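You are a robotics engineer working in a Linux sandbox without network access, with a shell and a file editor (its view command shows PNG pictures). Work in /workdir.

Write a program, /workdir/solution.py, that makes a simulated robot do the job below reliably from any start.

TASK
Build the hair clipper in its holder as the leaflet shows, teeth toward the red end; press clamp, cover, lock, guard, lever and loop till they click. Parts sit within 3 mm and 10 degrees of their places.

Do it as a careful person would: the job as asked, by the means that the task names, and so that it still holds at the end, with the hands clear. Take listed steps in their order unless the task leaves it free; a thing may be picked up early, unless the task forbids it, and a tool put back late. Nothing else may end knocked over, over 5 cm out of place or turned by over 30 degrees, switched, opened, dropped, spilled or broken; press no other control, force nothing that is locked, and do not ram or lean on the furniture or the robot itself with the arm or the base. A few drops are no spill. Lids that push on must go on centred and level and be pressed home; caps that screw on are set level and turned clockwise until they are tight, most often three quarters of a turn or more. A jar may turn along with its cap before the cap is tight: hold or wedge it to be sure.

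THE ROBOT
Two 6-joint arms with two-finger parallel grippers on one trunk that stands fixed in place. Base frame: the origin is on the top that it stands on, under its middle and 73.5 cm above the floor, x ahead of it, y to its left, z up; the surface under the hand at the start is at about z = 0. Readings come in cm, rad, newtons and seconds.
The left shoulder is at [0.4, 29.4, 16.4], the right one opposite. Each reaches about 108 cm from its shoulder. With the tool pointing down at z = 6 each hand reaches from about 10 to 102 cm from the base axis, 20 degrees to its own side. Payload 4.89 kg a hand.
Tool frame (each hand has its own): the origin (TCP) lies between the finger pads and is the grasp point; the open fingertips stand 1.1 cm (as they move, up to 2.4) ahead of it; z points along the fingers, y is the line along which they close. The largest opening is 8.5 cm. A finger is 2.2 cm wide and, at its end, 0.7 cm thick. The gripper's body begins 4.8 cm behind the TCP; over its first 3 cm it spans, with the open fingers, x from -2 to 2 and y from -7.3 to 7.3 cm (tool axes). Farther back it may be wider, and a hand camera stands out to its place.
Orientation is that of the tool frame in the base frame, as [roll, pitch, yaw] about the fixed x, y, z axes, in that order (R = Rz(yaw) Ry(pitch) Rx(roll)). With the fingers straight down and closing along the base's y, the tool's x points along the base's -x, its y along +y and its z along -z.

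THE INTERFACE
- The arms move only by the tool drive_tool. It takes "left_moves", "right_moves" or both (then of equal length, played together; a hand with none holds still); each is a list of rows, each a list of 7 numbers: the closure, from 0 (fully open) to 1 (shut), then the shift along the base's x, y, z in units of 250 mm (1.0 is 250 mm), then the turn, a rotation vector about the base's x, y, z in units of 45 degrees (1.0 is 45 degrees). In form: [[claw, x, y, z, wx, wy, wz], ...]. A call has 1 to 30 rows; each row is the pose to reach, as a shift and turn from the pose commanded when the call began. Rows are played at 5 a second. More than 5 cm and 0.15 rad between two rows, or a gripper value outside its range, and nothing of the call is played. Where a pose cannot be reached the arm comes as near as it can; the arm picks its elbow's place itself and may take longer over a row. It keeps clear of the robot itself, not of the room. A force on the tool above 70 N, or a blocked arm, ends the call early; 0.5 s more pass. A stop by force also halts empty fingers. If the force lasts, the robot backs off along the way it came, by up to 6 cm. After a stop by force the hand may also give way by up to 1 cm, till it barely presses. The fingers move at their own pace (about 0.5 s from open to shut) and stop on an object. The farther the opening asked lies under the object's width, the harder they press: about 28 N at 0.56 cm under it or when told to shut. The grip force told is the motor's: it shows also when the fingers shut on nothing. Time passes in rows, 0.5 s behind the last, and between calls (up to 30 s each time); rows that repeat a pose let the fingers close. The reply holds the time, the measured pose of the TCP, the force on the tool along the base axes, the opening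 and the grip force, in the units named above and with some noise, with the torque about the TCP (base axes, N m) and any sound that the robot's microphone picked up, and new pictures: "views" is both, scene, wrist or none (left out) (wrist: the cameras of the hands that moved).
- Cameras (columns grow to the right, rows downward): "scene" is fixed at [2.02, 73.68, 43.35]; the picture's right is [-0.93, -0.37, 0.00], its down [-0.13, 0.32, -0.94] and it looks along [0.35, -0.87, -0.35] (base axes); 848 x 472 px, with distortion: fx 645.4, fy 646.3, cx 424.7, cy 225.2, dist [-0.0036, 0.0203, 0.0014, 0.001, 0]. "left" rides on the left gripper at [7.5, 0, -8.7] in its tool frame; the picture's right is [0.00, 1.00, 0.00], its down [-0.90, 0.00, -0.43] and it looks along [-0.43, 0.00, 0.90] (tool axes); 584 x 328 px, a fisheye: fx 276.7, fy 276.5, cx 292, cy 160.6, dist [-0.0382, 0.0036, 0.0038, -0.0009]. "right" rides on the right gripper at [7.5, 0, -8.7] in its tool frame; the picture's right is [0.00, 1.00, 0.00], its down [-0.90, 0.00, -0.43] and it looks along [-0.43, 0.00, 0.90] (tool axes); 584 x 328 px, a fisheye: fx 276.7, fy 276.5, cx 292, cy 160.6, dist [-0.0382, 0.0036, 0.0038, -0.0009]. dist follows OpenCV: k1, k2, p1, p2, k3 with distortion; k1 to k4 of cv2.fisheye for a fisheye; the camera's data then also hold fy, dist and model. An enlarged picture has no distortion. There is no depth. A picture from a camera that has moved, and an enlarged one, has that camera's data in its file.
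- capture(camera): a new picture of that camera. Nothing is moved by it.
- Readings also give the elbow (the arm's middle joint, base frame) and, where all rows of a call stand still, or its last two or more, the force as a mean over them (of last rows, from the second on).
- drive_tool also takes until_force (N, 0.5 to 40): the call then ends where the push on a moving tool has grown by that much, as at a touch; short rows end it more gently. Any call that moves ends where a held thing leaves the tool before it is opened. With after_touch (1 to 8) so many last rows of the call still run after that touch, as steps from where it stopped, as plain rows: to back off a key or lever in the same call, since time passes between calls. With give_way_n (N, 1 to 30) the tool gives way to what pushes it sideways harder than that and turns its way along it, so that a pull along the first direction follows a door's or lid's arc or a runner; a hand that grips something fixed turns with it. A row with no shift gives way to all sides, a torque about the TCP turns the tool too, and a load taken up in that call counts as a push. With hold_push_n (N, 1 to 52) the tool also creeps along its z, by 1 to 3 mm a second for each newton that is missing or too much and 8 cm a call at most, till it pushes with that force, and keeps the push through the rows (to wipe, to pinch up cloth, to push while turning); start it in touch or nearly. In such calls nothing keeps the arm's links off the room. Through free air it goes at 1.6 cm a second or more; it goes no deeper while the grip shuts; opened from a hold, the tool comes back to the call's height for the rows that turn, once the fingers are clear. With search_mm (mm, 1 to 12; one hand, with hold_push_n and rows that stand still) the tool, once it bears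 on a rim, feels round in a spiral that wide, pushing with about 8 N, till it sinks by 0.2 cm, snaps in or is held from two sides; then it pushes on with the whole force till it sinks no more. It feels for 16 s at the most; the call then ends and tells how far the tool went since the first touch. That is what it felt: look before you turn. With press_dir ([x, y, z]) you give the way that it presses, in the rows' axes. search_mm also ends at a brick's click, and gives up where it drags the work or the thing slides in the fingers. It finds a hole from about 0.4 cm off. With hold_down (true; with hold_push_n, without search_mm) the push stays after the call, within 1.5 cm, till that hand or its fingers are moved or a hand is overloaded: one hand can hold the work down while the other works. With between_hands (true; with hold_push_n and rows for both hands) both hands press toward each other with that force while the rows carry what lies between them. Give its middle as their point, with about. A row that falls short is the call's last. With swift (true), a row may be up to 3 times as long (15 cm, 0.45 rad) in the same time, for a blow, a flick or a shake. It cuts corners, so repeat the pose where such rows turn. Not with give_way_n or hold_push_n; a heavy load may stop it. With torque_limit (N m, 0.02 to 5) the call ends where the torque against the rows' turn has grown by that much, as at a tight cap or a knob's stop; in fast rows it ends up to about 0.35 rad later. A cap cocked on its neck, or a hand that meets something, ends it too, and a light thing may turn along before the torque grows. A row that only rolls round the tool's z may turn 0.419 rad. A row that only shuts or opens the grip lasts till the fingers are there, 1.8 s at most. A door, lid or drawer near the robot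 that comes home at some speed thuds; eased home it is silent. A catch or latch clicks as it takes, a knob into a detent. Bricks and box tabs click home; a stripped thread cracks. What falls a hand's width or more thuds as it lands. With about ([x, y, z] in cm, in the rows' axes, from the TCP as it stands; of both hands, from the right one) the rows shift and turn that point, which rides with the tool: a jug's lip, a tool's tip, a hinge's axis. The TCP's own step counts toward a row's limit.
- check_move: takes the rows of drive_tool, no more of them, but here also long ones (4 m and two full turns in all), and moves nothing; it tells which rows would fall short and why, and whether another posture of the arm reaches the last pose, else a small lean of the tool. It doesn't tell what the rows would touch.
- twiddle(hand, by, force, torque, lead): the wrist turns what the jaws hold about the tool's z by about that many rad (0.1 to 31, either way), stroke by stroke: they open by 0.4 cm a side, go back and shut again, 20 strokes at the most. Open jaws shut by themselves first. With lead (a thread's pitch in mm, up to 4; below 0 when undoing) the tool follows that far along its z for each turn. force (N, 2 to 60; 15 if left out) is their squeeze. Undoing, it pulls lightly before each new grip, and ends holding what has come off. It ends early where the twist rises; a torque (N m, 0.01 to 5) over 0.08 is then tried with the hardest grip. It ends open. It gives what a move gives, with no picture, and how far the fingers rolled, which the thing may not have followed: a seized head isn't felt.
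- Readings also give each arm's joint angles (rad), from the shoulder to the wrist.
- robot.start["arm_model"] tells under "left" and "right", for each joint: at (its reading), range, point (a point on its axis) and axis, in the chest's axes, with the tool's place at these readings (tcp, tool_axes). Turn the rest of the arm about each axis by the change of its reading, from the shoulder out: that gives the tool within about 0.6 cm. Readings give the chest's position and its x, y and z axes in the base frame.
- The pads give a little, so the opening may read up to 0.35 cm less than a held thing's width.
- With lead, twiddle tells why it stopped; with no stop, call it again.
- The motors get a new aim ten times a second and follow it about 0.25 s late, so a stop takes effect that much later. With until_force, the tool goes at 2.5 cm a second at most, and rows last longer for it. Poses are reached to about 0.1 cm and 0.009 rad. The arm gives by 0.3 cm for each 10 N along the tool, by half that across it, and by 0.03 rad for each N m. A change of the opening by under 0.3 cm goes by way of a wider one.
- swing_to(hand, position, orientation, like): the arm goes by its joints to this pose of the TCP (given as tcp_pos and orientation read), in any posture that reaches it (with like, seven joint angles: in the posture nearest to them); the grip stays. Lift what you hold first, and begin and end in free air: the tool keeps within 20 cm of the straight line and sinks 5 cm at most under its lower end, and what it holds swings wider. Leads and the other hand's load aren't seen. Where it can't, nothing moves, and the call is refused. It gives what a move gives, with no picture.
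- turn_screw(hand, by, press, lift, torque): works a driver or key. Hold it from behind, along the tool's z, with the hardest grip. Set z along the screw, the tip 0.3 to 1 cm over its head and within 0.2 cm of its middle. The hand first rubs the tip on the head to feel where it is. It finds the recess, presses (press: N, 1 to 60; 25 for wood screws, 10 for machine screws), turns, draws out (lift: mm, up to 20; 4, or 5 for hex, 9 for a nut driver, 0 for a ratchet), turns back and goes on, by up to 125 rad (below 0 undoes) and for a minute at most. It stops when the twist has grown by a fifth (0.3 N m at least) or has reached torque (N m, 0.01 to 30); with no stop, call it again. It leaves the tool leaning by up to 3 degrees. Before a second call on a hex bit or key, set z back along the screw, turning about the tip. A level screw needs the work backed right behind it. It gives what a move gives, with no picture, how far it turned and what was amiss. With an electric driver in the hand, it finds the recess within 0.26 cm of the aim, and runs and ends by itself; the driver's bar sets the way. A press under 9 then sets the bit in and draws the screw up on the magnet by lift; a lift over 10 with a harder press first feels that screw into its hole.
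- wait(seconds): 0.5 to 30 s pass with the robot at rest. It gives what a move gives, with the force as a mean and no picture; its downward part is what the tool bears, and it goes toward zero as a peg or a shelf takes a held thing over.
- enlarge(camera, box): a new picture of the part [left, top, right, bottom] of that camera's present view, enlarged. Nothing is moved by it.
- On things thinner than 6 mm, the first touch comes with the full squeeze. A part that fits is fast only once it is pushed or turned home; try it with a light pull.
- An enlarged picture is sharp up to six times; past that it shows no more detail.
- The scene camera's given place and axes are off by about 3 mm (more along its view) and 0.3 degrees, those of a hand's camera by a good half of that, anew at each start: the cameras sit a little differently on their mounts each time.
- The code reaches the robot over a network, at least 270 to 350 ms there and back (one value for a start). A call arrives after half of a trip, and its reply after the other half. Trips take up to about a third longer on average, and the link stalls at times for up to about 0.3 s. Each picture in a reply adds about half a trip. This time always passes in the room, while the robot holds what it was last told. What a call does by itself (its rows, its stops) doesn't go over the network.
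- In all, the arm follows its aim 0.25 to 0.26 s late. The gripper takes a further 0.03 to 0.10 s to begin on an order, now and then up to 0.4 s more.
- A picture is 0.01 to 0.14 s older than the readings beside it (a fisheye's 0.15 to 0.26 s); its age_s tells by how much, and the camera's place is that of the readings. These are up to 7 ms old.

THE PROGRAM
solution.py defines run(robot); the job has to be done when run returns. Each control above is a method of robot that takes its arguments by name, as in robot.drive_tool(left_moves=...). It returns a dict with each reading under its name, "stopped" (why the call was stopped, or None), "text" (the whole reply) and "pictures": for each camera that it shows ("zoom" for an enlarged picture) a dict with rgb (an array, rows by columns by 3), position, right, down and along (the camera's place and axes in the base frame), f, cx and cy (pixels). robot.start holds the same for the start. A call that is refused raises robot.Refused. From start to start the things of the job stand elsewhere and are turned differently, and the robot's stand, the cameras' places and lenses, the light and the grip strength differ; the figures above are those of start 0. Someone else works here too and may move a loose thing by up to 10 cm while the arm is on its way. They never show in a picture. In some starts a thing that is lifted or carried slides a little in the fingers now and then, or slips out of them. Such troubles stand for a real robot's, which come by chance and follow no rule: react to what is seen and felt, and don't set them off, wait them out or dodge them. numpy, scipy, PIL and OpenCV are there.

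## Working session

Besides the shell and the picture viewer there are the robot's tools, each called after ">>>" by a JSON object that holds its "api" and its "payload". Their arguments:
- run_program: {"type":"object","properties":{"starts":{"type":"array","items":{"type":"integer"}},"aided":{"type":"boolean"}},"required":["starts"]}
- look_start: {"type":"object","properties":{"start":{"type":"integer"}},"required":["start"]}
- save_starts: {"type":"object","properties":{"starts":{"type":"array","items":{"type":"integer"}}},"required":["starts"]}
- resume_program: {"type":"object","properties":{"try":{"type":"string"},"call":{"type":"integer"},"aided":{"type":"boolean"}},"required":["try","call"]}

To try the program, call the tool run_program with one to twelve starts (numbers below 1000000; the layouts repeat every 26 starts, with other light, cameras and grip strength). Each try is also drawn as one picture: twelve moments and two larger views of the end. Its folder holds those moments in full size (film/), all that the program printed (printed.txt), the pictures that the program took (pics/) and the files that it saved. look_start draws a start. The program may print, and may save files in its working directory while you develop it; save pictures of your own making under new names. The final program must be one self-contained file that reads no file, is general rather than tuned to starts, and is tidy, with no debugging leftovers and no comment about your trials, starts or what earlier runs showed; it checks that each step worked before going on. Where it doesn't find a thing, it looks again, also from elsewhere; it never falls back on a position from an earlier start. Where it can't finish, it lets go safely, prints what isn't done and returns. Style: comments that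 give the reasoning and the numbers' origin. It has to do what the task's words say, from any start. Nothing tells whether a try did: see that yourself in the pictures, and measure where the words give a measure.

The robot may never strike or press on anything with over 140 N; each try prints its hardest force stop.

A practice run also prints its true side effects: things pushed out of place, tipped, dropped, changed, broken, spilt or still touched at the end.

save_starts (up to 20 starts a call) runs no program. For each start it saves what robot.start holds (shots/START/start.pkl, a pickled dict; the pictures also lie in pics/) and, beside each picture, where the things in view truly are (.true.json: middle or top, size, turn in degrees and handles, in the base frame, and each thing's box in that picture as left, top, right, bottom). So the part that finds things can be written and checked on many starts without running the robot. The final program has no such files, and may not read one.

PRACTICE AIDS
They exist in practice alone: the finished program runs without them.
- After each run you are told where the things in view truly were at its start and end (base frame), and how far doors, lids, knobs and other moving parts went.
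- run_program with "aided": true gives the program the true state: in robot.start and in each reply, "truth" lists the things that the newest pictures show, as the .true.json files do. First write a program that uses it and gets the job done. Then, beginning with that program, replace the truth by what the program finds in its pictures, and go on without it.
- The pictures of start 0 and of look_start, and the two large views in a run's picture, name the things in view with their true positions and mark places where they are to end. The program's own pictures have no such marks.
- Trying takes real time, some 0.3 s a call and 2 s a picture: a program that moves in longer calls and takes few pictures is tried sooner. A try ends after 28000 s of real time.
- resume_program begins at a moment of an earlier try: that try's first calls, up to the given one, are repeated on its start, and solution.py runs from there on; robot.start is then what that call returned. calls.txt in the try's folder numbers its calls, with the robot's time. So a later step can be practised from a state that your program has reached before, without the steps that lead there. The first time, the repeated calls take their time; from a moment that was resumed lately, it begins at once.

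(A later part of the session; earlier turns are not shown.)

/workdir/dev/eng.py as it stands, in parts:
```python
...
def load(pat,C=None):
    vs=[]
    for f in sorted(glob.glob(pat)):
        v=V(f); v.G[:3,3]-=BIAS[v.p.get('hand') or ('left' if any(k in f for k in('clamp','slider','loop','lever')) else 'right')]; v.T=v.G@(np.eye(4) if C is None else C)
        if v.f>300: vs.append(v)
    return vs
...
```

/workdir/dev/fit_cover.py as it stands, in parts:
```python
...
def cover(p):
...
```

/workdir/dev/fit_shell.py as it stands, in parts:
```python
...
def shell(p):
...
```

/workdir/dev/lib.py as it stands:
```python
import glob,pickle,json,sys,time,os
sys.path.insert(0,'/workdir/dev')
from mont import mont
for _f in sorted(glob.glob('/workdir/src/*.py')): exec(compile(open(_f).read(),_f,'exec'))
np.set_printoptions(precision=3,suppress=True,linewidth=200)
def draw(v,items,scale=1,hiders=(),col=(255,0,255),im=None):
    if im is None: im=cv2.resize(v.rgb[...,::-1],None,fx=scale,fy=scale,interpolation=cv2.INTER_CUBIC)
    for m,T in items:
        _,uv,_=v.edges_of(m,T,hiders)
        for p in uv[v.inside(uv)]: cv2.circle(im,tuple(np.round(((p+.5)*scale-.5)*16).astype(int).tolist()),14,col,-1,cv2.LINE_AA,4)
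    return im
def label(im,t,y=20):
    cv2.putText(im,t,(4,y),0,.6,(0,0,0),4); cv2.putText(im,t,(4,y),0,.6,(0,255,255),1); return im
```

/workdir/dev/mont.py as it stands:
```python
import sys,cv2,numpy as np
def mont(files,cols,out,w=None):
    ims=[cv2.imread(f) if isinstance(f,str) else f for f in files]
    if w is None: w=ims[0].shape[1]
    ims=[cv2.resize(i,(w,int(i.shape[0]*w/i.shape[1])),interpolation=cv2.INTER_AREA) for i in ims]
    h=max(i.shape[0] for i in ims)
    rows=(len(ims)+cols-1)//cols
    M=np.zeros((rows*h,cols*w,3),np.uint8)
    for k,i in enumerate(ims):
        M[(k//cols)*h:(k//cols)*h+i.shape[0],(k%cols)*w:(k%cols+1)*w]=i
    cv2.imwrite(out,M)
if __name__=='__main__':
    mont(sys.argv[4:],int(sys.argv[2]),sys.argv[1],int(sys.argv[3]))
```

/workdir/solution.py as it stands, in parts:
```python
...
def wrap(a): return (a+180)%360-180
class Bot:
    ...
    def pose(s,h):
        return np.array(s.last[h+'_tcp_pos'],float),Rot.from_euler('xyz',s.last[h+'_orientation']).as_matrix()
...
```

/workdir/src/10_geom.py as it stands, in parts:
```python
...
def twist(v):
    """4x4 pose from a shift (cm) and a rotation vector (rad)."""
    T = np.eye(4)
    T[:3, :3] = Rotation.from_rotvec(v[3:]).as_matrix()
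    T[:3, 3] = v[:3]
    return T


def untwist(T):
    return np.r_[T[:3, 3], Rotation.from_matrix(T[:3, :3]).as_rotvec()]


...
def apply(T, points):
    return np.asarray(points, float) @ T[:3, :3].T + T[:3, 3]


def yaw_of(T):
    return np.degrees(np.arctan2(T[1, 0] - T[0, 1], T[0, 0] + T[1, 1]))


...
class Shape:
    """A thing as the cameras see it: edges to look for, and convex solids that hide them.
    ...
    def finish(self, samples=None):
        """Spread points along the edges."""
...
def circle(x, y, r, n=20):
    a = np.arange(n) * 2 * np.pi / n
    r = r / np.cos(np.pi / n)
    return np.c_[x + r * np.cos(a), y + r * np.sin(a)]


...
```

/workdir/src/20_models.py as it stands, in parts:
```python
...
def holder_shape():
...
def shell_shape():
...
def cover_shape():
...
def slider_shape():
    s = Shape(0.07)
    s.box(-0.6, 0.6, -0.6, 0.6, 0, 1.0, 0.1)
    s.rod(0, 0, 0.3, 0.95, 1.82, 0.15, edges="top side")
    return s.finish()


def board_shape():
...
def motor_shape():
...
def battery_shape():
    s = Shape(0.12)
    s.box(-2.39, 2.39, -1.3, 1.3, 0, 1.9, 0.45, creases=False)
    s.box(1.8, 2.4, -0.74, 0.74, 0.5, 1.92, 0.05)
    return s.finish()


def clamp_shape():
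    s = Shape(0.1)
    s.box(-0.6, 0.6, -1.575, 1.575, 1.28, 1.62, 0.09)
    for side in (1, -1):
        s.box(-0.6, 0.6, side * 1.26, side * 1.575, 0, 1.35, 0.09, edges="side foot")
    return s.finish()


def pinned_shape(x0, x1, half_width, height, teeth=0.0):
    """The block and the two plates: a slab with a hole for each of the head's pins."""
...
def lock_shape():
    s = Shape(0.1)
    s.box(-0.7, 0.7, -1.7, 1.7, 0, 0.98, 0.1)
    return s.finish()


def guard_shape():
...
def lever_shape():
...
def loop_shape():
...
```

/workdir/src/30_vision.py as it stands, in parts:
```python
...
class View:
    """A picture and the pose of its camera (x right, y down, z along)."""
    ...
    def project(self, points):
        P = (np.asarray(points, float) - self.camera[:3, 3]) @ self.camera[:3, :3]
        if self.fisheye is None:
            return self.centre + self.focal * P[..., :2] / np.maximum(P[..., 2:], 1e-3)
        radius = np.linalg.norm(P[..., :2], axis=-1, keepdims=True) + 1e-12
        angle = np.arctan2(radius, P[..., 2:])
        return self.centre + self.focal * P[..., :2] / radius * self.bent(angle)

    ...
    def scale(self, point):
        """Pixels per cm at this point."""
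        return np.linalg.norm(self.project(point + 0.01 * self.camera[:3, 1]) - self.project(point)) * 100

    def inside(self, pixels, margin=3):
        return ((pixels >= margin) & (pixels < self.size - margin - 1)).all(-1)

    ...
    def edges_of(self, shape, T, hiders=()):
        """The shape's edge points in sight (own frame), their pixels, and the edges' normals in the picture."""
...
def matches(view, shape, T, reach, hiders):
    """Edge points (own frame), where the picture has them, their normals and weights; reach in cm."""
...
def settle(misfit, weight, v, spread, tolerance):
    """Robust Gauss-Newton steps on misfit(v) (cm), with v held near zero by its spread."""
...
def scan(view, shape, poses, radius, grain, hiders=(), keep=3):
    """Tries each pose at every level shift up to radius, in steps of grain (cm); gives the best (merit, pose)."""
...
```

View /workdir/v/a.png

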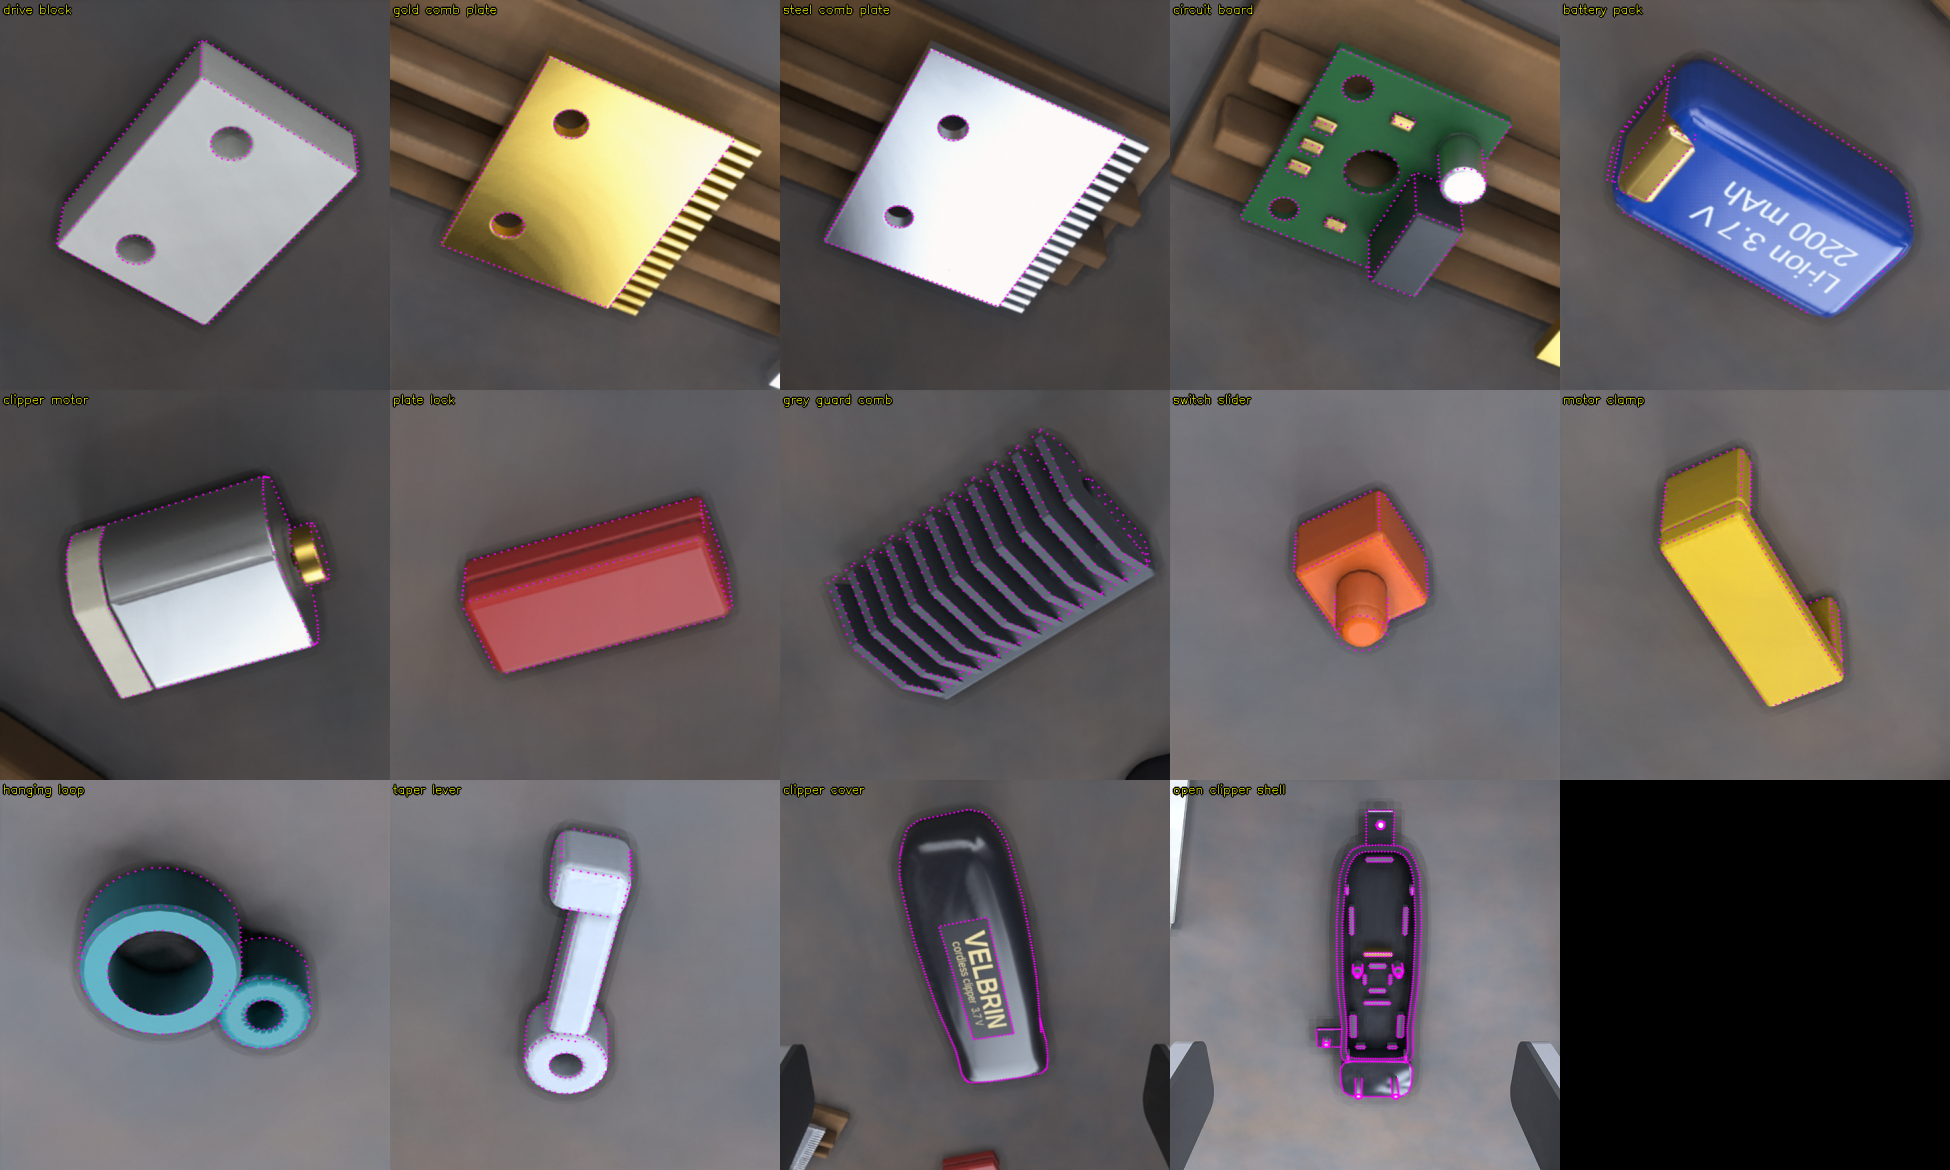

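```bash
cd /workdir && df -h . | tail -1 && du -sh runs shots && cat > src/40_arm.py <<'E'
# ---------------------------------------------------------------- one arm

UPRIGHT = np.diag([-1.0, 1, -1, 1])     # between the tool's frame and the hand's
CAMERA_LEAN = np.radians(25.42)
CAMERA = np.array([[0, np.cos(CAMERA_LEAN), np.sin(CAMERA_LEAN), -7.5], [1, 0, 0, 0],
                   [0, np.sin(CAMERA_LEAN), -np.cos(CAMERA_LEAN), 8.73], [0, 0, 0, 1]])     # as built, hand's frame
OPEN = 8.5
WRIST_OFFSET = 13.4     # the tool stands this far beside the plane of the arm (arm_model)
WRIST_RANGE = 172.0     # the last joint's range is 175 degrees


def tip_depth(width):
    """How far the fingertips lie under the TCP: each rides on a 5.75 cm link, 1.1 cm deep when open."""
    return np.sqrt(5.749 ** 2 - (width / 2 - 0.55) ** 2) - 3.3


class Stopped(Exception):
    """A move through what should have been free air did not get to its end."""


class Arm:
    """Moves one hand and takes its camera's pictures."""

    def __init__(self, robot, name):
        self.robot, self.name = robot, name
        self.side = 1 if name == "left" else -1
        self.base = np.array(robot.start["arm_model"][name]["point"][0][:2], float)
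        self.read(robot.start)
        self.aim = self.pose.copy()
        self.opening = OPEN
        self.lens = robot.start["pictures"][name]
        # The pictures' places differ from the tool's readings by a constant shift; the readings are used.
        self.shift = np.array(self.lens["position"]) - (self.pose @ CAMERA)[:3, 3]
        self.mount = np.eye(4)      # how the camera really sits, from where it should

    def read(self, reply):
        self.reply = reply
        tool = np.eye(4)
        tool[:3, :3] = Rotation.from_euler("xyz", reply[self.name + "_orientation"]).as_matrix()
        tool[:3, 3] = reply[self.name + "_tcp_pos"]
        self.pose = tool @ UPRIGHT
        self.width = reply[self.name + "_width"]
        self.force = np.array(reply.get(self.name + "_mean force", reply[self.name + "_wrist_force"]), float)
        self.joints = np.array(reply[self.name + "_joint angles"], float)

    def heading(self, T):
        """The way that the arm's plane points when the hand is at T."""
        dx, dy = T[:2, 3] - self.base
        return np.degrees(np.arctan2(dy, dx) + self.side * np.arcsin(min(1, WRIST_OFFSET / np.hypot(dx, dy))))

    def wrist(self, T):
        return wrap(yaw_of(T) - self.heading(T))

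    def line(self, A, B, step=4.0):
        """Poses from A to B, eased at both ends; the wrist turns the way that its stops allow."""
        leans = [untwist(pose(yaw=-yaw_of(T)) @ T)[3:] for T in (A, B)]

        def at(f):
            T = pose(*(A[:3, 3] + f * (B[:3, 3] - A[:3, 3])))
            yaw = self.heading(T) + self.wrist(A) + f * (self.wrist(B) - self.wrist(A))
            return T @ pose(yaw=yaw) @ twist(np.r_[0, 0, 0, leans[0] + f * (leans[1] - leans[0])])
        marks = np.linspace(0, 1, 25)
        gaps = np.array([untwist(inv(at(a)) @ at(b)) for a, b in zip(marks, marks[1:])])
        # A row may be 5 cm and 0.15 rad long.
        cost = np.r_[0, np.cumsum(np.maximum(np.linalg.norm(gaps[:, :3], axis=1) / step,
                                             np.linalg.norm(gaps[:, 3:], axis=1) / 0.13) + 1e-9)]
        pace = np.ones(int(np.ceil(cost[-1])))
        if len(pace) > 1:
            pace = np.r_[0.4, pace, 0.4]
        return [at(f) for f in np.interp(np.cumsum(pace) / pace.sum() * cost[-1], cost, marks)]

    def rows(self, poses):
        return [[float(x) for x in (1 - self.opening / OPEN, *(T[:3, 3] - self.aim[:3, 3]) / 25,
                                    *untwist(T @ inv(self.aim))[3:] / (np.pi / 4))] for T in poses]

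    def play(self, poses, **options):
        """Drives through the poses; gives why that was stopped, or None."""
        for first in range(0, len(poses), 30):
            part = poses[first:first + 30]
            self.read(self.robot.drive_tool(**{self.name + "_moves": self.rows(part)}, **options))
            self.aim = part[-1]
            if self.reply["stopped"]:
                self.aim = self.pose.copy()
                return self.reply["stopped"]
        return None

    def go(self, *goals, step=4.0):
        """Through free air by way of these poses."""
        poses = [self.aim]
        for goal in goals:
            poses += self.line(poses[-1], goal, step)
        why = self.play(poses[1:] + poses[-1:])
        if why or np.linalg.norm(self.pose[:3, 3] - goals[-1][:3, 3]) > 1.0:
            self.aim = self.pose.copy()
            raise Stopped(f"the {self.name} hand did not get where it should: {why}")

    def trim(self, goal, tolerance=0.04, tries=8):
        """The joints stick and land up to 0.1 cm off, but the readings are exact: correct until they agree."""
        for _ in range(tries):
            error = goal[:3, 3] - self.pose[:3, 3]
            if np.linalg.norm(error[:2]) < tolerance and abs(error[2]) < 2 * tolerance:
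                return
            aim = self.aim.copy()
            aim[:3, 3] += 0.8 * error
            self.play([aim])

    def fingers(self, opening):
        self.opening = float(np.clip(opening, 0, OPEN))
        self.play([self.aim] * 2)

    def view_of(self, picture):
        camera = np.eye(4)
        U, _, V = np.linalg.svd(np.c_[picture["right"], picture["down"], picture["along"]])
        camera[:3, :3], camera[:3, 3] = U @ V, np.array(picture["position"]) - self.shift
        return View(picture, camera @ self.mount)

    def look(self):
        return self.view_of(self.robot.capture(camera=self.name)["pictures"][self.name])

    def look_at(self, point, radius):
        """An enlarged picture of what lies within radius of the point."""
        whole = View(self.lens, self.pose @ CAMERA @ self.mount)
        half = np.clip(radius * whole.scale(point), 45, whole.size[1] / 2)
        middle = np.clip(whole.project(point), half, whole.size - half)
        box = [int(x) for x in np.r_[middle - half, middle + half]]
        return self.view_of(self.robot.enlarge(camera=self.name, box=box)["pictures"]["zoom"])


E
cat > dev/save.py <<'E'
import pickle, time, json
np.set_printoptions(precision=3,suppress=True,linewidth=200)
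def save(name,v,**extra):
    d=dict(png=cv2.imencode('.png',v.rgb)[1],f=v.focal[0],fy=v.focal[1],cx=v.centre[0],cy=v.centre[1],camera=v.camera,**extra)
    if v.fisheye is not None: d.update(model='fisheye',dist=v.fisheye)
    pickle.dump(d,open(name+'.pkl','wb'))
E
cat >> dev/lib.py <<'E'
def loadv(f):
    d=pickle.load(open(f,'rb')); d['rgb']=cv2.imdecode(d['png'],1); v=View(d,d['camera']); v.d=d; v.name=f; return v
E
cat src/[0-4]*.py dev/save.py > solution.py; cat >> solution.py <<'E'
def run(robot):
    L,R=Arm(robot,'left'),Arm(robot,'right')
    for a in(L,R):
        a.go(pose(*a.pose[:2,3],36)); a.go(pose(40,42*a.side,36))
    # the robot itself
    def lean(d): return twist(np.array([0,0,0,0,-np.radians(d),0]))
    for k,(T) in enumerate([pose(38,-5,30,175)@lean(30),pose(30,-15,25,130)@lean(35),pose(28,0,34,180),pose(16,-8,34,180)]):
        try: R.go(T); save('self%d'%k,R.look())
        except Stopped as e: print(e)
    R.go(pose(40,-42,36))
    # finger length: touch the table
    L.go(pose(42,14,20)); L.go(pose(42,8,6))
    for w in(0,1.2,2.5,3.5,4.6,5.3,7,8.5):
        L.fingers(w); L.go(pose(42,8,tip_depth(w)+.5)); z0=L.force[2]
        why=L.play([pose(0,0,-.1*k)@L.aim for k in range(1,11)],until_force=3)
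        p=L.pose[2,3]; f=L.force[2]; L.read(robot.wait(seconds=.5))
        print('w',w,L.width,'z',p,L.pose[2,3],'f',z0,f,L.force[2],'theory %.3f'%tip_depth(w),why)
        if w==2.5: print(L.reply['text'])
        L.go(pose(42,8,4))
        save('fingers%.1f'%w,L.look_at(L.pose[:3,3]-[0,0,1],5.5),hand=L.pose,width=L.width)
    r=robot.check_move(left_moves=L.rows([pose(20,30,10,0),pose(8,2,3,-90),pose(0,0,3,-90)])); print({k:v for k,v in r.items() if k!='pictures'})
    L.go(pose(35,30,20))
E
```

```text
/dev/vda        252G  1.8G   80G   3% /
342M	runs
83M	shots
```

>>> {"api": "run_program", "payload": {"starts": [0]}}

```text
start 0: the program ran to its end; ended at 108 s after 65 calls; force stops 0; side effects: none; picture: runs/011_start0/film.png
truly, at the start (base frame, cm): open clipper shell middle [52.5, 25.4, 1.7], turned -164.0 degrees; switch slider middle [35.3, 14.6, 0.9], turned -106.0 degrees; circuit board middle [21.4, -25.0, 2.0], turned -73.0 degrees; battery pack middle [26.3, -14.7, 1.0], turned 99.0 degrees; clipper motor middle [44.0, -10.0, 0.9], turned -25.0 degrees; drive block middle [18.1, -10.9, 0.5], turned -77.0 degrees; gold comb plate middle [23.1, -30.4, 1.5], turned -73.0 degrees; steel comb plate middle [25.1, -36.9, 1.6], turned -73.0 degrees; motor clamp middle [31.2, 7.5, 0.8], turned -18.0 degrees; clipper cover middle [41.1, -36.8, 1.0], turned -123.0 degrees; plate lock middle [29.5, -47.7, 0.5], turned -117.0 degrees; grey guard comb middle [45.3, -23.8, 0.9], turned 85.0 degrees; taper lever middle [33.1, 22.4, 0.6], turned -147.0 degrees; hanging loop middle [20.6, 19.3, 0.5], turned 55.0 degrees; clipper leaflet middle [60.9, -9.5, 13.3], turned -90.0 degrees; ribbed rest middle [23.4, -31.3, 0.7], turned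 -73.0 degrees
truly, at the end (base frame, cm): open clipper shell middle [52.5, 25.4, 1.7], turned -164.0 degrees; switch slider middle [35.3, 14.6, 0.9], turned -106.0 degrees; circuit board middle [21.4, -25.0, 2.0], turned -73.0 degrees; battery pack middle [26.3, -14.7, 1.0], turned 99.0 degrees; clipper motor middle [44.0, -10.0, 0.9], turned -25.0 degrees; drive block middle [18.1, -10.9, 0.5], turned -77.0 degrees; gold comb plate middle [23.1, -30.4, 1.5], turned -73.0 degrees; steel comb plate middle [25.1, -36.9, 1.6], turned -73.0 degrees; motor clamp middle [31.2, 7.5, 0.8], turned -18.0 degrees; clipper cover middle [41.1, -36.8, 1.0], turned -123.0 degrees; plate lock middle [29.5, -47.7, 0.5], turned -117.0 degrees; grey guard comb middle [45.3, -23.8, 0.9], turned 85.0 degrees; taper lever middle [33.1, 22.4, 0.6], turned -147.0 degrees; hanging loop middle [20.6, 19.3, 0.5], turned 55.0 degrees; pink claw clip middle [34.0, 52.0, 1.5], turned -82.0 degrees; orange claw clip middle [34.5, 59.5, 1.5], turned -82.0 degrees
y as much as was asked; the commanded pose now lies on the row's line, as far along as the tool got
w 2.5 2.49 z 2.4 2.4 f -0.2 1.1 0.24 theory 2.406 stopped in row 8 (left hand): the force on the tool changed by as much as was asked; the commanded pose now lies on the row's line, as far along as the tool got
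time: 61.9
left_tcp_pos: [42.01, 7.99, 2.4]
left_orientation: [-3.141, 0.0, -3.14]
left_wrist_force: [0.6, -0.5, 1.1]
left_mean force: [-0.12, 0.24, 0.24]
left_ft_torque: [-0.02, 0.03, 0.01]
left_width: 2.49
left_finger_force: 0.0
left_joint angles: [0.482, 0.307, 0.0, 2.149, 2.456, 1.571, 0.483]
left_elbow: [16.58, 35.4, 56.84]
right_tcp_pos: [40.06, -41.99, 35.96]
right_orientation: [-3.14, 0.0, -3.14]
right_wrist_force: [0.3, 0.7, -0.4]
right_mean force: [-0.08, 0.03, 0.03]
right_ft_torque: [-0.01, -0.03, -0.02]
right_width: 8.5
right_finger_force: 0.0
right_joint angles: [-0.403, -0.426, 0.0, 1.868, 1.443, 1.571, -0.405]
right_elbow: [-9.94, -34.57, 55.51]
chest position: [0.03, -0.01, 16.41]
chest axes: [[1.0, 0.0, 0.0], [0.0, 1.0, 0.0], [0.0, 0.0, 1.0]]
w 3.5 3.47 z 2.3 2.3 f 0.1 0.1 -0.21 theory 2.322 stopped in row 6 (left hand): the force on the tool changed by as much as was asked; the commanded pose now lies on the row's line, as far along as the tool got
w 4.6 4.57 z 2.16 2.16 f -1.1 0.8 0.24 theory 2.176 stopped in row 8 (left hand): the force on the tool changed by as much as was asked; the commanded pose now lies on the row's line, as far along as the tool got
w 5.3 5.27 z 2.05 2.05 f 0.4 -0.6 0.29 theory 2.052 stopped in row 7 (left hand): the force on the tool changed by as much as was asked; the commanded pose now lies on the row's line, as far along as the tool got
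w 7 7.0 z 1.64 1.64 f 0.2 0.8 0.15 theory 1.634 stopped in row 7 (left hand): the force on the tool changed by as much as was asked; the commanded pose now lies on the row's line, as far along as the tool got
w 8.5 8.51 z 1.13 1.13 f 0.1 1.0 1.4 theory 1.100 stopped in row 8 (left hand): the force on the tool changed by as much as was asked; the commanded pose now lies on the row's line, as far along as the tool got
{'stopped': None, 'text': "left hand would fall short: row 1, 2, 3 (row 1: the arm would meet the robot's body; short by 4.0 cm and 0.0 rad; no clear posture reaches the last pose from here)", 'left hand would fall short': "row 1, 2, 3 (row 1: the arm would meet the robot's body; short by 4.0 cm and 0.0 rad; no clear posture reaches the last pose from here)"}
```

```bash
cd /workdir && ls src dev runs/011_start0 && head -8 runs/011_start0/printed.txt | cut -c1-140 && python - <<'E'
import sys;sys.path.insert(0,'dev')
from lib import *
I=[loadv(f).rgb[...,::-1].copy() for f in sorted(glob.glob('runs/011_start0/self*.pkl'))]
mont(I,2,'v/a.png',900)
I=[loadv(f).rgb[...,::-1].copy() for f in sorted(glob.glob('runs/011_start0/fingers*.pkl'))]
mont(I,4,'v/b.png',400)
E
```

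```text
dev:
base0.py
cover.par
eng.py
eng_old.py
fit2.py
fit_cover.py
fit_holder.py
fit_parts.py
fit_shell.py
holder.par
holder2.par
lay.py
lib.py
mont.py
parts.par
plot.py
save.py
shell.par
t1.py
t2.py
tab.py

runs/011_start0:
calls.txt
film
film.png
fingers0.0.pkl
fingers1.2.pkl
fingers2.5.pkl
fingers3.5.pkl
fingers4.6.pkl
fingers5.3.pkl
fingers7.0.pkl
fingers8.5.pkl
pics
printed.txt
self0.pkl
self1.pkl
self2.pkl
self3.pkl
solution.py

src:
00_head.py
10_geom.py
20_models.py
30_vision.py
40_arm.py
w 0 0.0 z 2.39 2.39 f -1.0 0.4 0.11 theory 2.423 stopped in row 7 (left hand): the force on the tool changed by as much as was asked; the co
w 1.2 1.19 z 2.42 2.42 f -0.4 -0.1 0.32 theory 2.449 stopped in row 7 (left hand): the force on the tool changed by as much as was asked; th
w 2.5 2.49 z 2.4 2.4 f -0.2 1.1 0.24 theory 2.406 stopped in row 8 (left hand): the force on the tool changed by as much as was asked; the c
time: 61.9
left_tcp_pos: [42.01, 7.99, 2.4]
left_orientation: [-3.141, 0.0, -3.14]
left_wrist_force: [0.6, -0.5, 1.1]
left_mean force: [-0.12, 0.24, 0.24]
```

View /workdir/v/a.png

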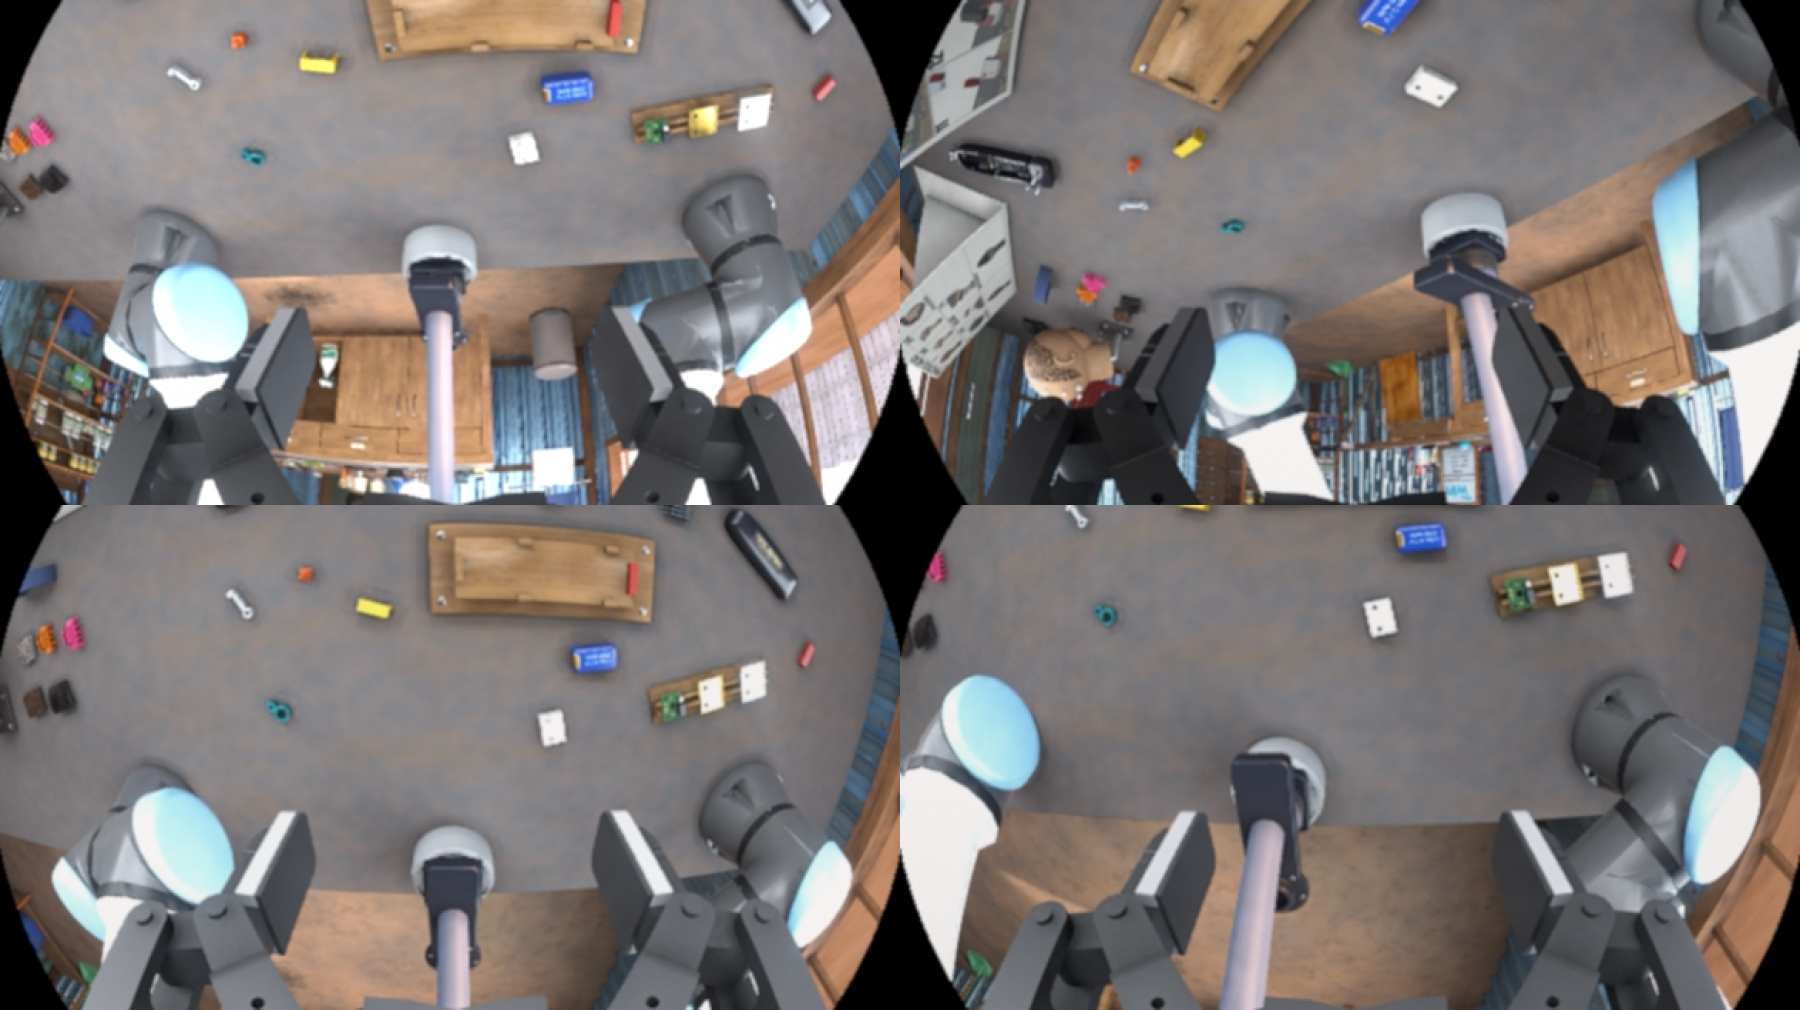

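View /workdir/v/b.png

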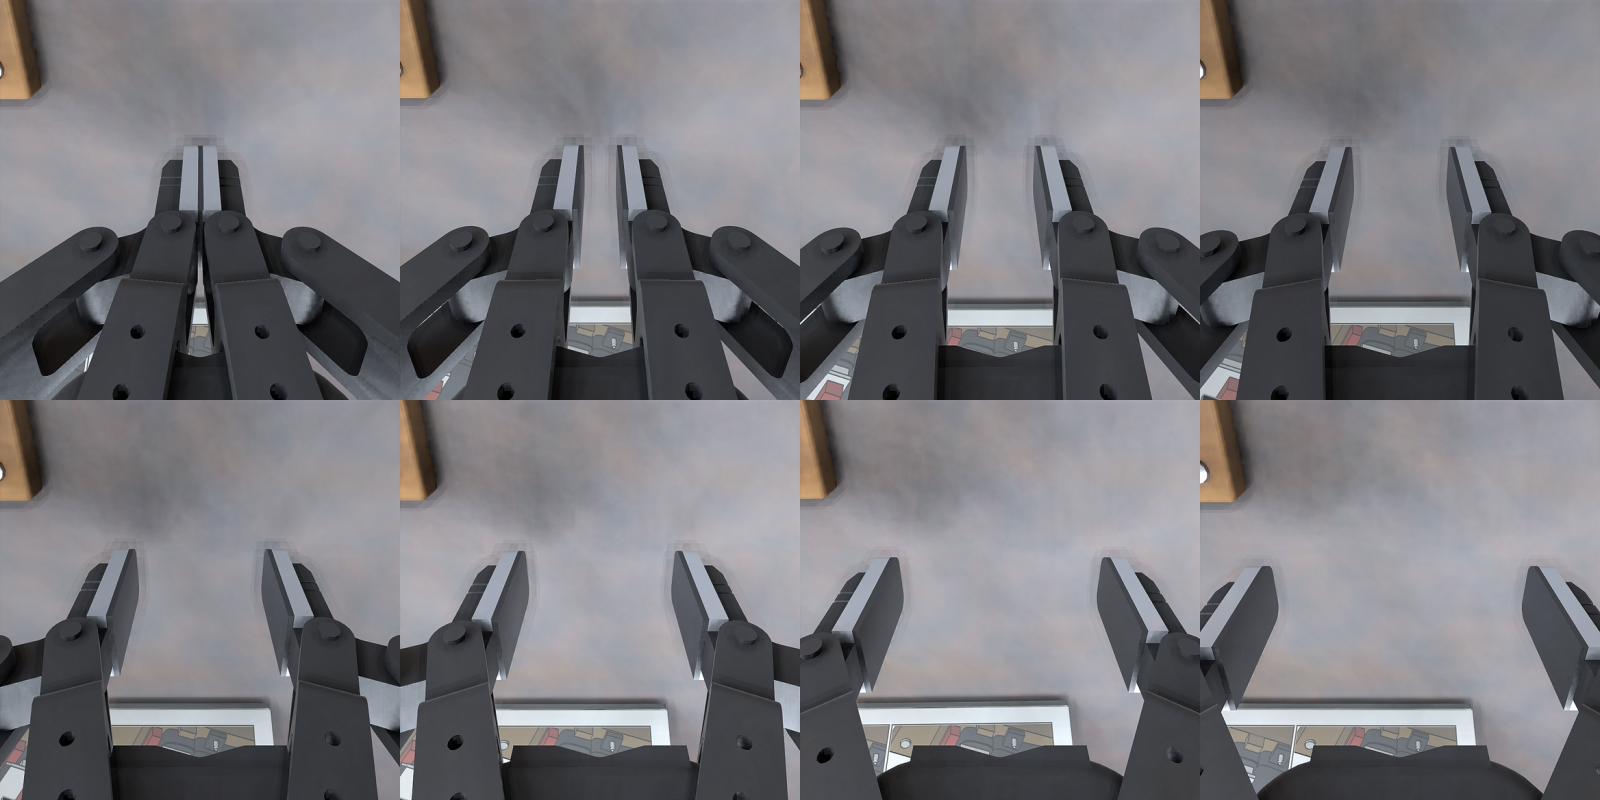

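```bash
cd /workdir && cat > src/25_parts.py <<'E'
class Part:
    """A part and how it is handled.

    seat: its place in the shell (the shell's own: in the holder). grip: where the fingertips end on it.
    width: what the fingers span there. entry: how far over its seat it first meets anything.
    drop: how far over its seat it is let go, where the fingertips would meet the rim first.
    """

    def __init__(self, name, shape, seat, grip, width, entry, drop=0.0, fold=1, clicks=False, lies_at=0.0):
        self.name, self.shape, self.seat, self.grip, self.width = name, shape, seat, grip, width
        self.entry, self.drop, self.fold, self.clicks, self.lies_at = entry, drop, fold, clicks, lies_at
        self.grip = grip @ pose(z=tip_depth(width))


def leaflet_steps():
    """The parts in the leaflet's order."""
    return [
        # Between the holder's side stops and clear of the lever's tab.
        Part("shell", shell_shape(), pose(-1.27, 0, 3.0), pose(1.2, 0, 0.45), 4.5, 0.9),
        # The fingers stand ahead of the board's posts and over the ribs.
        Part("slider", slider_shape(), pose(0.66, 0, 0.25), pose(0.75, 0, 0.6), 1.2, 0.4, fold=4),
        Part("board", board_shape(), pose(0.66, 0, 1.35), pose(0, 0, -0.12), 3.2, 0.75, drop=0.27, lies_at=1.4),
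        Part("motor", motor_shape(), pose(3.745, 0, 0.25), pose(0, 0, 0.95), 2.38, 0.7, drop=0.3),
        Part("battery", battery_shape(), pose(-3.635, 0, 0.25), pose(0.3, 0, 1.05), 2.6, 0.9, drop=0.2),
        Part("clamp", clamp_shape(), pose(3.75, 0, 0.85), pose(0, 0, 0.85), 3.15, 1.2, fold=2, clicks=True),
        Part("cover", cover_shape(), pose(0, 0, 1.5), pose(-0.5, 0, 0.3), 4.55, 1.0, clicks=True),
        Part("block", pinned_shape(-0.9, 1.6, 1.7, 0.9), pose(7.05, 0, 1.5), pose(0.35, 0, 0.2), 3.4, 1.9),
        Part("gold plate", pinned_shape(-0.8, 2.3, 2.0, 0.24, 0.5), pose(7.05, 0, 2.4), pose(0.6, 0, -0.2), 4.0, 1.0,
             lies_at=1.4),
        Part("steel plate", pinned_shape(-1.0, 2.7, 2.3, 0.3, 0.5), pose(7.05, 0, 2.65), pose(0.7, 0, -0.2), 4.6, 0.75,
             lies_at=1.4),
        Part("lock", lock_shape(), pose(7.05, 0, 2.95), pose(0.25, 0, 0.25), 3.4, 0.45, fold=2, clicks=True),
        Part("guard", guard_shape(), pose(9.74, 0, 2.33), pose(-0.6, 0, 0.15), 5.22, 0.65, clicks=True),
        # Held by its ends: no finger fits between it and the cover.
        Part("lever", lever_shape(), pose(4.456, -3.04, 1.04), pose(-1.4, -0.55, 0.2, 90), 4.0, 0.8, clicks=True),
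        # Held by the large ring: beside the small one the fingers would meet the shell.
        Part("loop", loop_shape(), pose(-7.977, 0, 1.06), pose(-1.435, 0, 0.15), 1.98, 0.8, clicks=True),
    ]


def hand_shape(width):
    """The fingers and their links, as far as they hide things from the hand's camera."""
    s, tip = Shape(1.0), -tip_depth(width)
    for side in (1, -1):
        s.box(-1.2, 1.2, side * (width / 2 - 0.02), side * (width / 2 + 0.85), tip - 0.05, tip + 4)
        s.box(-0.9, 0.9, side * width / 2, side * (width / 2 + 1.5), tip + 1.2, tip + 4, edges="")
        s.box(-2.0, 2.0, side * (width / 2 - 0.1), side * (width / 2 + 3.6), tip + 3.6, 8, edges="")
    s.box(-2.0, 2.0, -7, 7, 4.6, 8, edges="")
    return s.finish()


E
cat > dev/job1.py <<'E'
NAMES={'shell':'open clipper shell','slider':'switch slider','board':'circuit board','motor':'clipper motor','battery':'battery pack','clamp':'motor clamp','cover':'clipper cover','block':'drive block','gold plate':'gold comb plate','steel plate':'steel comb plate','lock':'plate lock','guard':'grey guard comb','lever':'taper lever','loop':'hanging loop'}
N=[0]
def dump(tag,v,items,hiders=()):
    N[0]+=1; name='%03d_%s'%(N[0],tag.replace(' ','-')); save(name,v,items=[T for m,T in items])
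    im=v.rgb[...,::-1].copy()
    for (m,T),col in zip(items,[(255,0,255),(0,255,0),(0,255,255)]):
        _,uv,_=v.edges_of(m,T,[h for h in hiders if h[0] is not m])
        for p in uv[v.inside(uv)]: cv2.circle(im,tuple(np.round(p*16).astype(int).tolist()),14,col,-1,cv2.LINE_AA,4)
    cv2.putText(im,name,(4,20),0,.6,(0,255,255),1); cv2.imwrite(name+'.jpg',im)
def place_of(view,shape,middle,z,radius,yaws=None,hiders=()):
    grain=max(.06,shape.reach/30); yaws=np.arange(0,360,4.) if yaws is None else yaws
    own=pose(-shape.middle[0],-shape.middle[1]); out=[]
    for s,T in scan(view,shape,[pose(middle[0],middle[1],z,a)@own for a in yaws],radius,grain,hiders):
        if grain>.1:
            T=scan(view,shape,[T@inv(own)@pose(yaw=a)@own for a in np.arange(-3,3.1,.75)],2*grain,.08,hiders,1)[0][1]
        out.append(fit(view,shape,T,[.3,.3,0,0,0,.1],hiders))
    return max(out,key=lambda f:f[1])
def over(point,yaw,dist):
    T=pose(yaw=yaw); C=T@CAMERA
    return pose(*(np.array(point)-C[:3,2]*dist-C[:3,3]),yaw)
def calibrate(arm,shape,H):
    views=[]
    for x,turn,dist in((0,90,26),(6,0,18),(-6,180,18),(0,-90,26)):
        T=over(apply(H,[x,0,2]),yaw_of(H)+turn,dist)
        if abs(arm.wrist(T))>WRIST_RANGE: T=over(apply(H,[x,0,2]),yaw_of(H)+turn+20,dist)
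        arm.go(T); v=arm.look_at(apply(H,[x,0,2]),dist*.5); hid=[(hand_shape(arm.width),arm.pose)]
        P,q=place_of(v,shape,apply(H,shape.middle),0,1.5,[yaw_of(H)+a for a in(-2,0,2)],hid)
        views.append((v,P,hid,v.camera.copy()))
    spread=np.array([.2,.2,.3,.005,.005,.005,.5,.5,.03,0,0,.02]); u=np.zeros(12); H=views[0][1]
    for reach in(.2,.1,.08):
        obs=[]
        for v,P,hid,C in views:
            v.camera=C@twist(u[:6]); obs.append(matches(v,shape,P if reach==.2 else H@twist(u[6:]),reach,hid))
        def misfit(u):
            r=[]
            for (v,P,hid,C),(p,px,n,w) in zip(views,obs):
                v.camera=C@twist(u[:6]); r.append(((v.project(apply(H@twist(u[6:]),p))-px)*n).sum(1)/v.scale(H[:3,3]))
            return np.concatenate(r)
        u=settle(misfit,np.concatenate([o[3] for o in obs]),u,spread,reach*(1 if reach==.2 else .4))
    arm.mount=arm.mount@twist(u[:6]); H=H@twist(u[6:]); print(arm.name,'mount',u[:6]*[1,1,1,1e3,1e3,1e3],'holder',H[:3,3],yaw_of(H),'res',np.median(abs(misfit(u))))
    for v,P,hid,C in views: dump('cal',v,[(shape,H)],hid)
    return H
def say(arm,tag):
    t=arm.reply['text']; extra=[l for l in t.split('\n') if not l.startswith(('left_','right_','chest','time'))]
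    print('   ',tag,'F',arm.force,'w',arm.width,arm.reply[arm.name+'_finger_force'],' '.join(extra)[:260].replace('the force on the tool changed by as much as was asked; the commanded pose now lies on the row\'s line, as far along as the tool got','TOUCH'))
def down(arm,depth,force,step=.15):
    n=int(np.ceil(depth/step)); return arm.play([pose(z=-depth*k/n)@arm.aim for k in range(1,n+1)],until_force=force)
def run(robot):
    TR={t['name']:t for t in robot.start['truth']}
    L,R=Arm(robot,'left'),Arm(robot,'right'); park={a:pose(36,44*a.side,33) for a in(L,R)}
    for a in(L,R): a.go(pose(*a.pose[:2,3],33),park[a])
    holder=holder_shape(); H=pose(35,-9.5,0,-90)
    calibrate(R,holder,H); R.go(park[R]); H=calibrate(L,holder,H); cur=L
    parts=leaflet_steps(); S=None; built=[]
    for part in parts:
        t=TR[NAMES[part.name]]; c=np.array(t['centre']); arm=L if c[1]>0 else R
        if arm is not cur: cur.go(park[cur]); cur=arm
        print(part.name,arm.name,arm.reply['time'])
        arm.opening=OPEN
        arm.go(pose(*arm.aim[:2,3],max(arm.aim[2,3],12),yaw_of(arm.aim)),over(c,-90 if part.name=='shell' else 0,19+part.shape.reach))
        v=arm.look_at(c,part.shape.reach+2); hid=[(hand_shape(arm.width),arm.pose)]
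        T,q=place_of(v,part.shape,c,part.lies_at,2,hiders=hid); dump(part.name+'_find',v,[(part.shape,T)],hid)
        opts=[(T@pose(yaw=k*360/part.fold),part.grip@pose(yaw=f)) for f in((0,180) if part.name!='lever' else (0,180)) for k in range(part.fold)]
        T,G=[o for o in opts if abs(arm.wrist(o[0]@o[1]))<WRIST_RANGE-5][0]
        top=part.shape.hull[:,2].max()-part.grip[2,3]+tip_depth(part.width) if part.name!='shell' else 1.5
        arm.opening=part.width+1.2
        arm.go(pose(z=top+6)@T@G,pose(z=top+1.5)@T@G)
        v=arm.look_at(apply(T,part.shape.middle),min(7,part.shape.reach+1)); hid=[(hand_shape(arm.width),arm.pose)]
        T2,q2=fit(v,part.shape,T,[.2,.2,0,0,0,.05],hid); dump(part.name+'_pre',v,[(part.shape,T2)],hid)
        print('  q %.2f %.2f'%(q,q2),'shift',untwist(inv(T)@T2)[[0,1,5]],'truth',apply(T2,part.shape.middle)-c); T=T2
        arm.go(pose(z=top+.3)@T@G); arm.trim(pose(z=top+.3)@T@G,.06); why=down(arm,top+.3,5,.4); arm.trim(T@G,.06,4); say(arm,'at grip')
        arm.fingers(max(0,part.width-.8)); say(arm,'closed')
        held=inv(arm.pose)@T; dev=untwist(G@held); print('  grip dev',dev)
        held=inv(G)@pose(dev[0] if part.name!='lever' else 0,0 if part.name!='lever' else dev[1],dev[2])
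        base=H if S is None else S; seat=base@part.seat; hover=part.entry+1.5
        goal=pose(z=hover)@seat@inv(held)
        zt=max(goal[2,3],8.5-held[2,3])
        P0=pose(z=zt-arm.aim[2,3])@arm.aim; via=[P0]
        if part.name=='shell': via.append(pose(36,22,zt,yaw_of(P0)))
        arm.go(*via,pose(z=zt-goal[2,3])@goal,goal,step=3); say(arm,'hover')
        for attempt in range(3):
            v=arm.look_at(apply(arm.pose@held,part.shape.middle)-[0,0,1],6.5 if part.shape.reach>5 else 4.5); hand=(hand_shape(arm.width),arm.pose)
            Tp,q=fit(v,part.shape,arm.pose@held,[.2,.04,.1,.01,.05,.1 if part.name in('loop','lever') else .015],[hand],about=arm.pose@pose(z=.3-tip_depth(part.width)))
            print('  held change',untwist(inv(held)@inv(arm.pose)@Tp),'q %.2f'%q); held=inv(arm.pose)@Tp
            hid=[hand,(part.shape,Tp)]+[(p.shape,S@p.seat) for p in built[1:]]
            if S is None: B,q=fit(v,holder,H,[.05,.05,.03,0,0,.003],hid); ref=holder
            else: B,q=fit(v,built[0].shape,S,[.08,.08,.03,0,0,.008],hid); ref=built[0].shape
            print('  base change',untwist(inv(base)@B),'q %.2f'%q); dump(part.name+'_hover',v,[(part.shape,Tp),(ref,B)],[hand] if 0 else hid[:1]+hid[1:])
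            goal=B@part.seat@inv(held); above=pose(z=part.entry+.2)@goal
            arm.go(above); arm.trim(above); print('  trimmed',arm.pose[:3,3]-above[:3,3])
            why=down(arm,part.entry+.4,4); gap=arm.pose[2,3]-goal[2,3]; print('  gap %.2f'%gap,'lat',(inv(goal)@arm.pose)[:2,3]); say(arm,'down')
            if gap<part.drop+.3 or (part.clicks and gap<part.entry-.15): break
            arm.go(pose(z=hover)@goal)
        if part.clicks:
            for f in(10,20,30):
                why=down(arm,1.5,f,.1); print('  gap %.2f'%(arm.pose[2,3]-goal[2,3])); say(arm,'press %d'%f)
                if 'click' in arm.reply['text']: break
        arm.fingers(part.width+.6); say(arm,'open')
        arm.go(pose(z=2)@arm.aim); arm.opening=OPEN; arm.go(pose(z=2.5)@arm.aim)
        v=arm.look_at(apply(B@part.seat,part.shape.middle),7 if part.shape.reach>5 else 4.5); hand=(hand_shape(arm.width),arm.pose)
        if S is None: S,q=fit(v,part.shape,B@part.seat,[.15,.15,.1,.01,.01,.02],[hand]); print('  shell in holder',untwist(inv(H)@S),q); dump('shell_done',v,[(part.shape,S)],[hand])
        else:
            Tp,q=fit(v,part.shape,B@part.seat,[.15,.15,.2,.05,.05,.05],[hand]+[(p.shape,S@p.seat) for p in built[:1]])
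            hid=[hand,(part.shape,Tp)]+[(p.shape,S@p.seat) for p in built[1:]]
            S,q2=fit(v,built[0].shape,B,[.08,.08,.03,0,0,.008],hid)
            print('  seated',untwist(inv(S@part.seat)@Tp),'q %.2f %.2f'%(q,q2),'shell',untwist(inv(H)@S)[[0,1,2,5]]); dump(part.name+'_done',v,[(part.shape,Tp),(built[0].shape,S)],hid)
        tt=[x for x in robot.capture(camera=arm.name).get('truth',[]) if x['name']==NAMES[part.name]]; print('  truth',tt)
        built.append(part)
    cur.go(park[cur])
E
cat src/[0-4]*.py dev/save.py dev/job1.py > solution.py; python -c "import solution; solution.leaflet_steps()"
```

```text
(no output)
```

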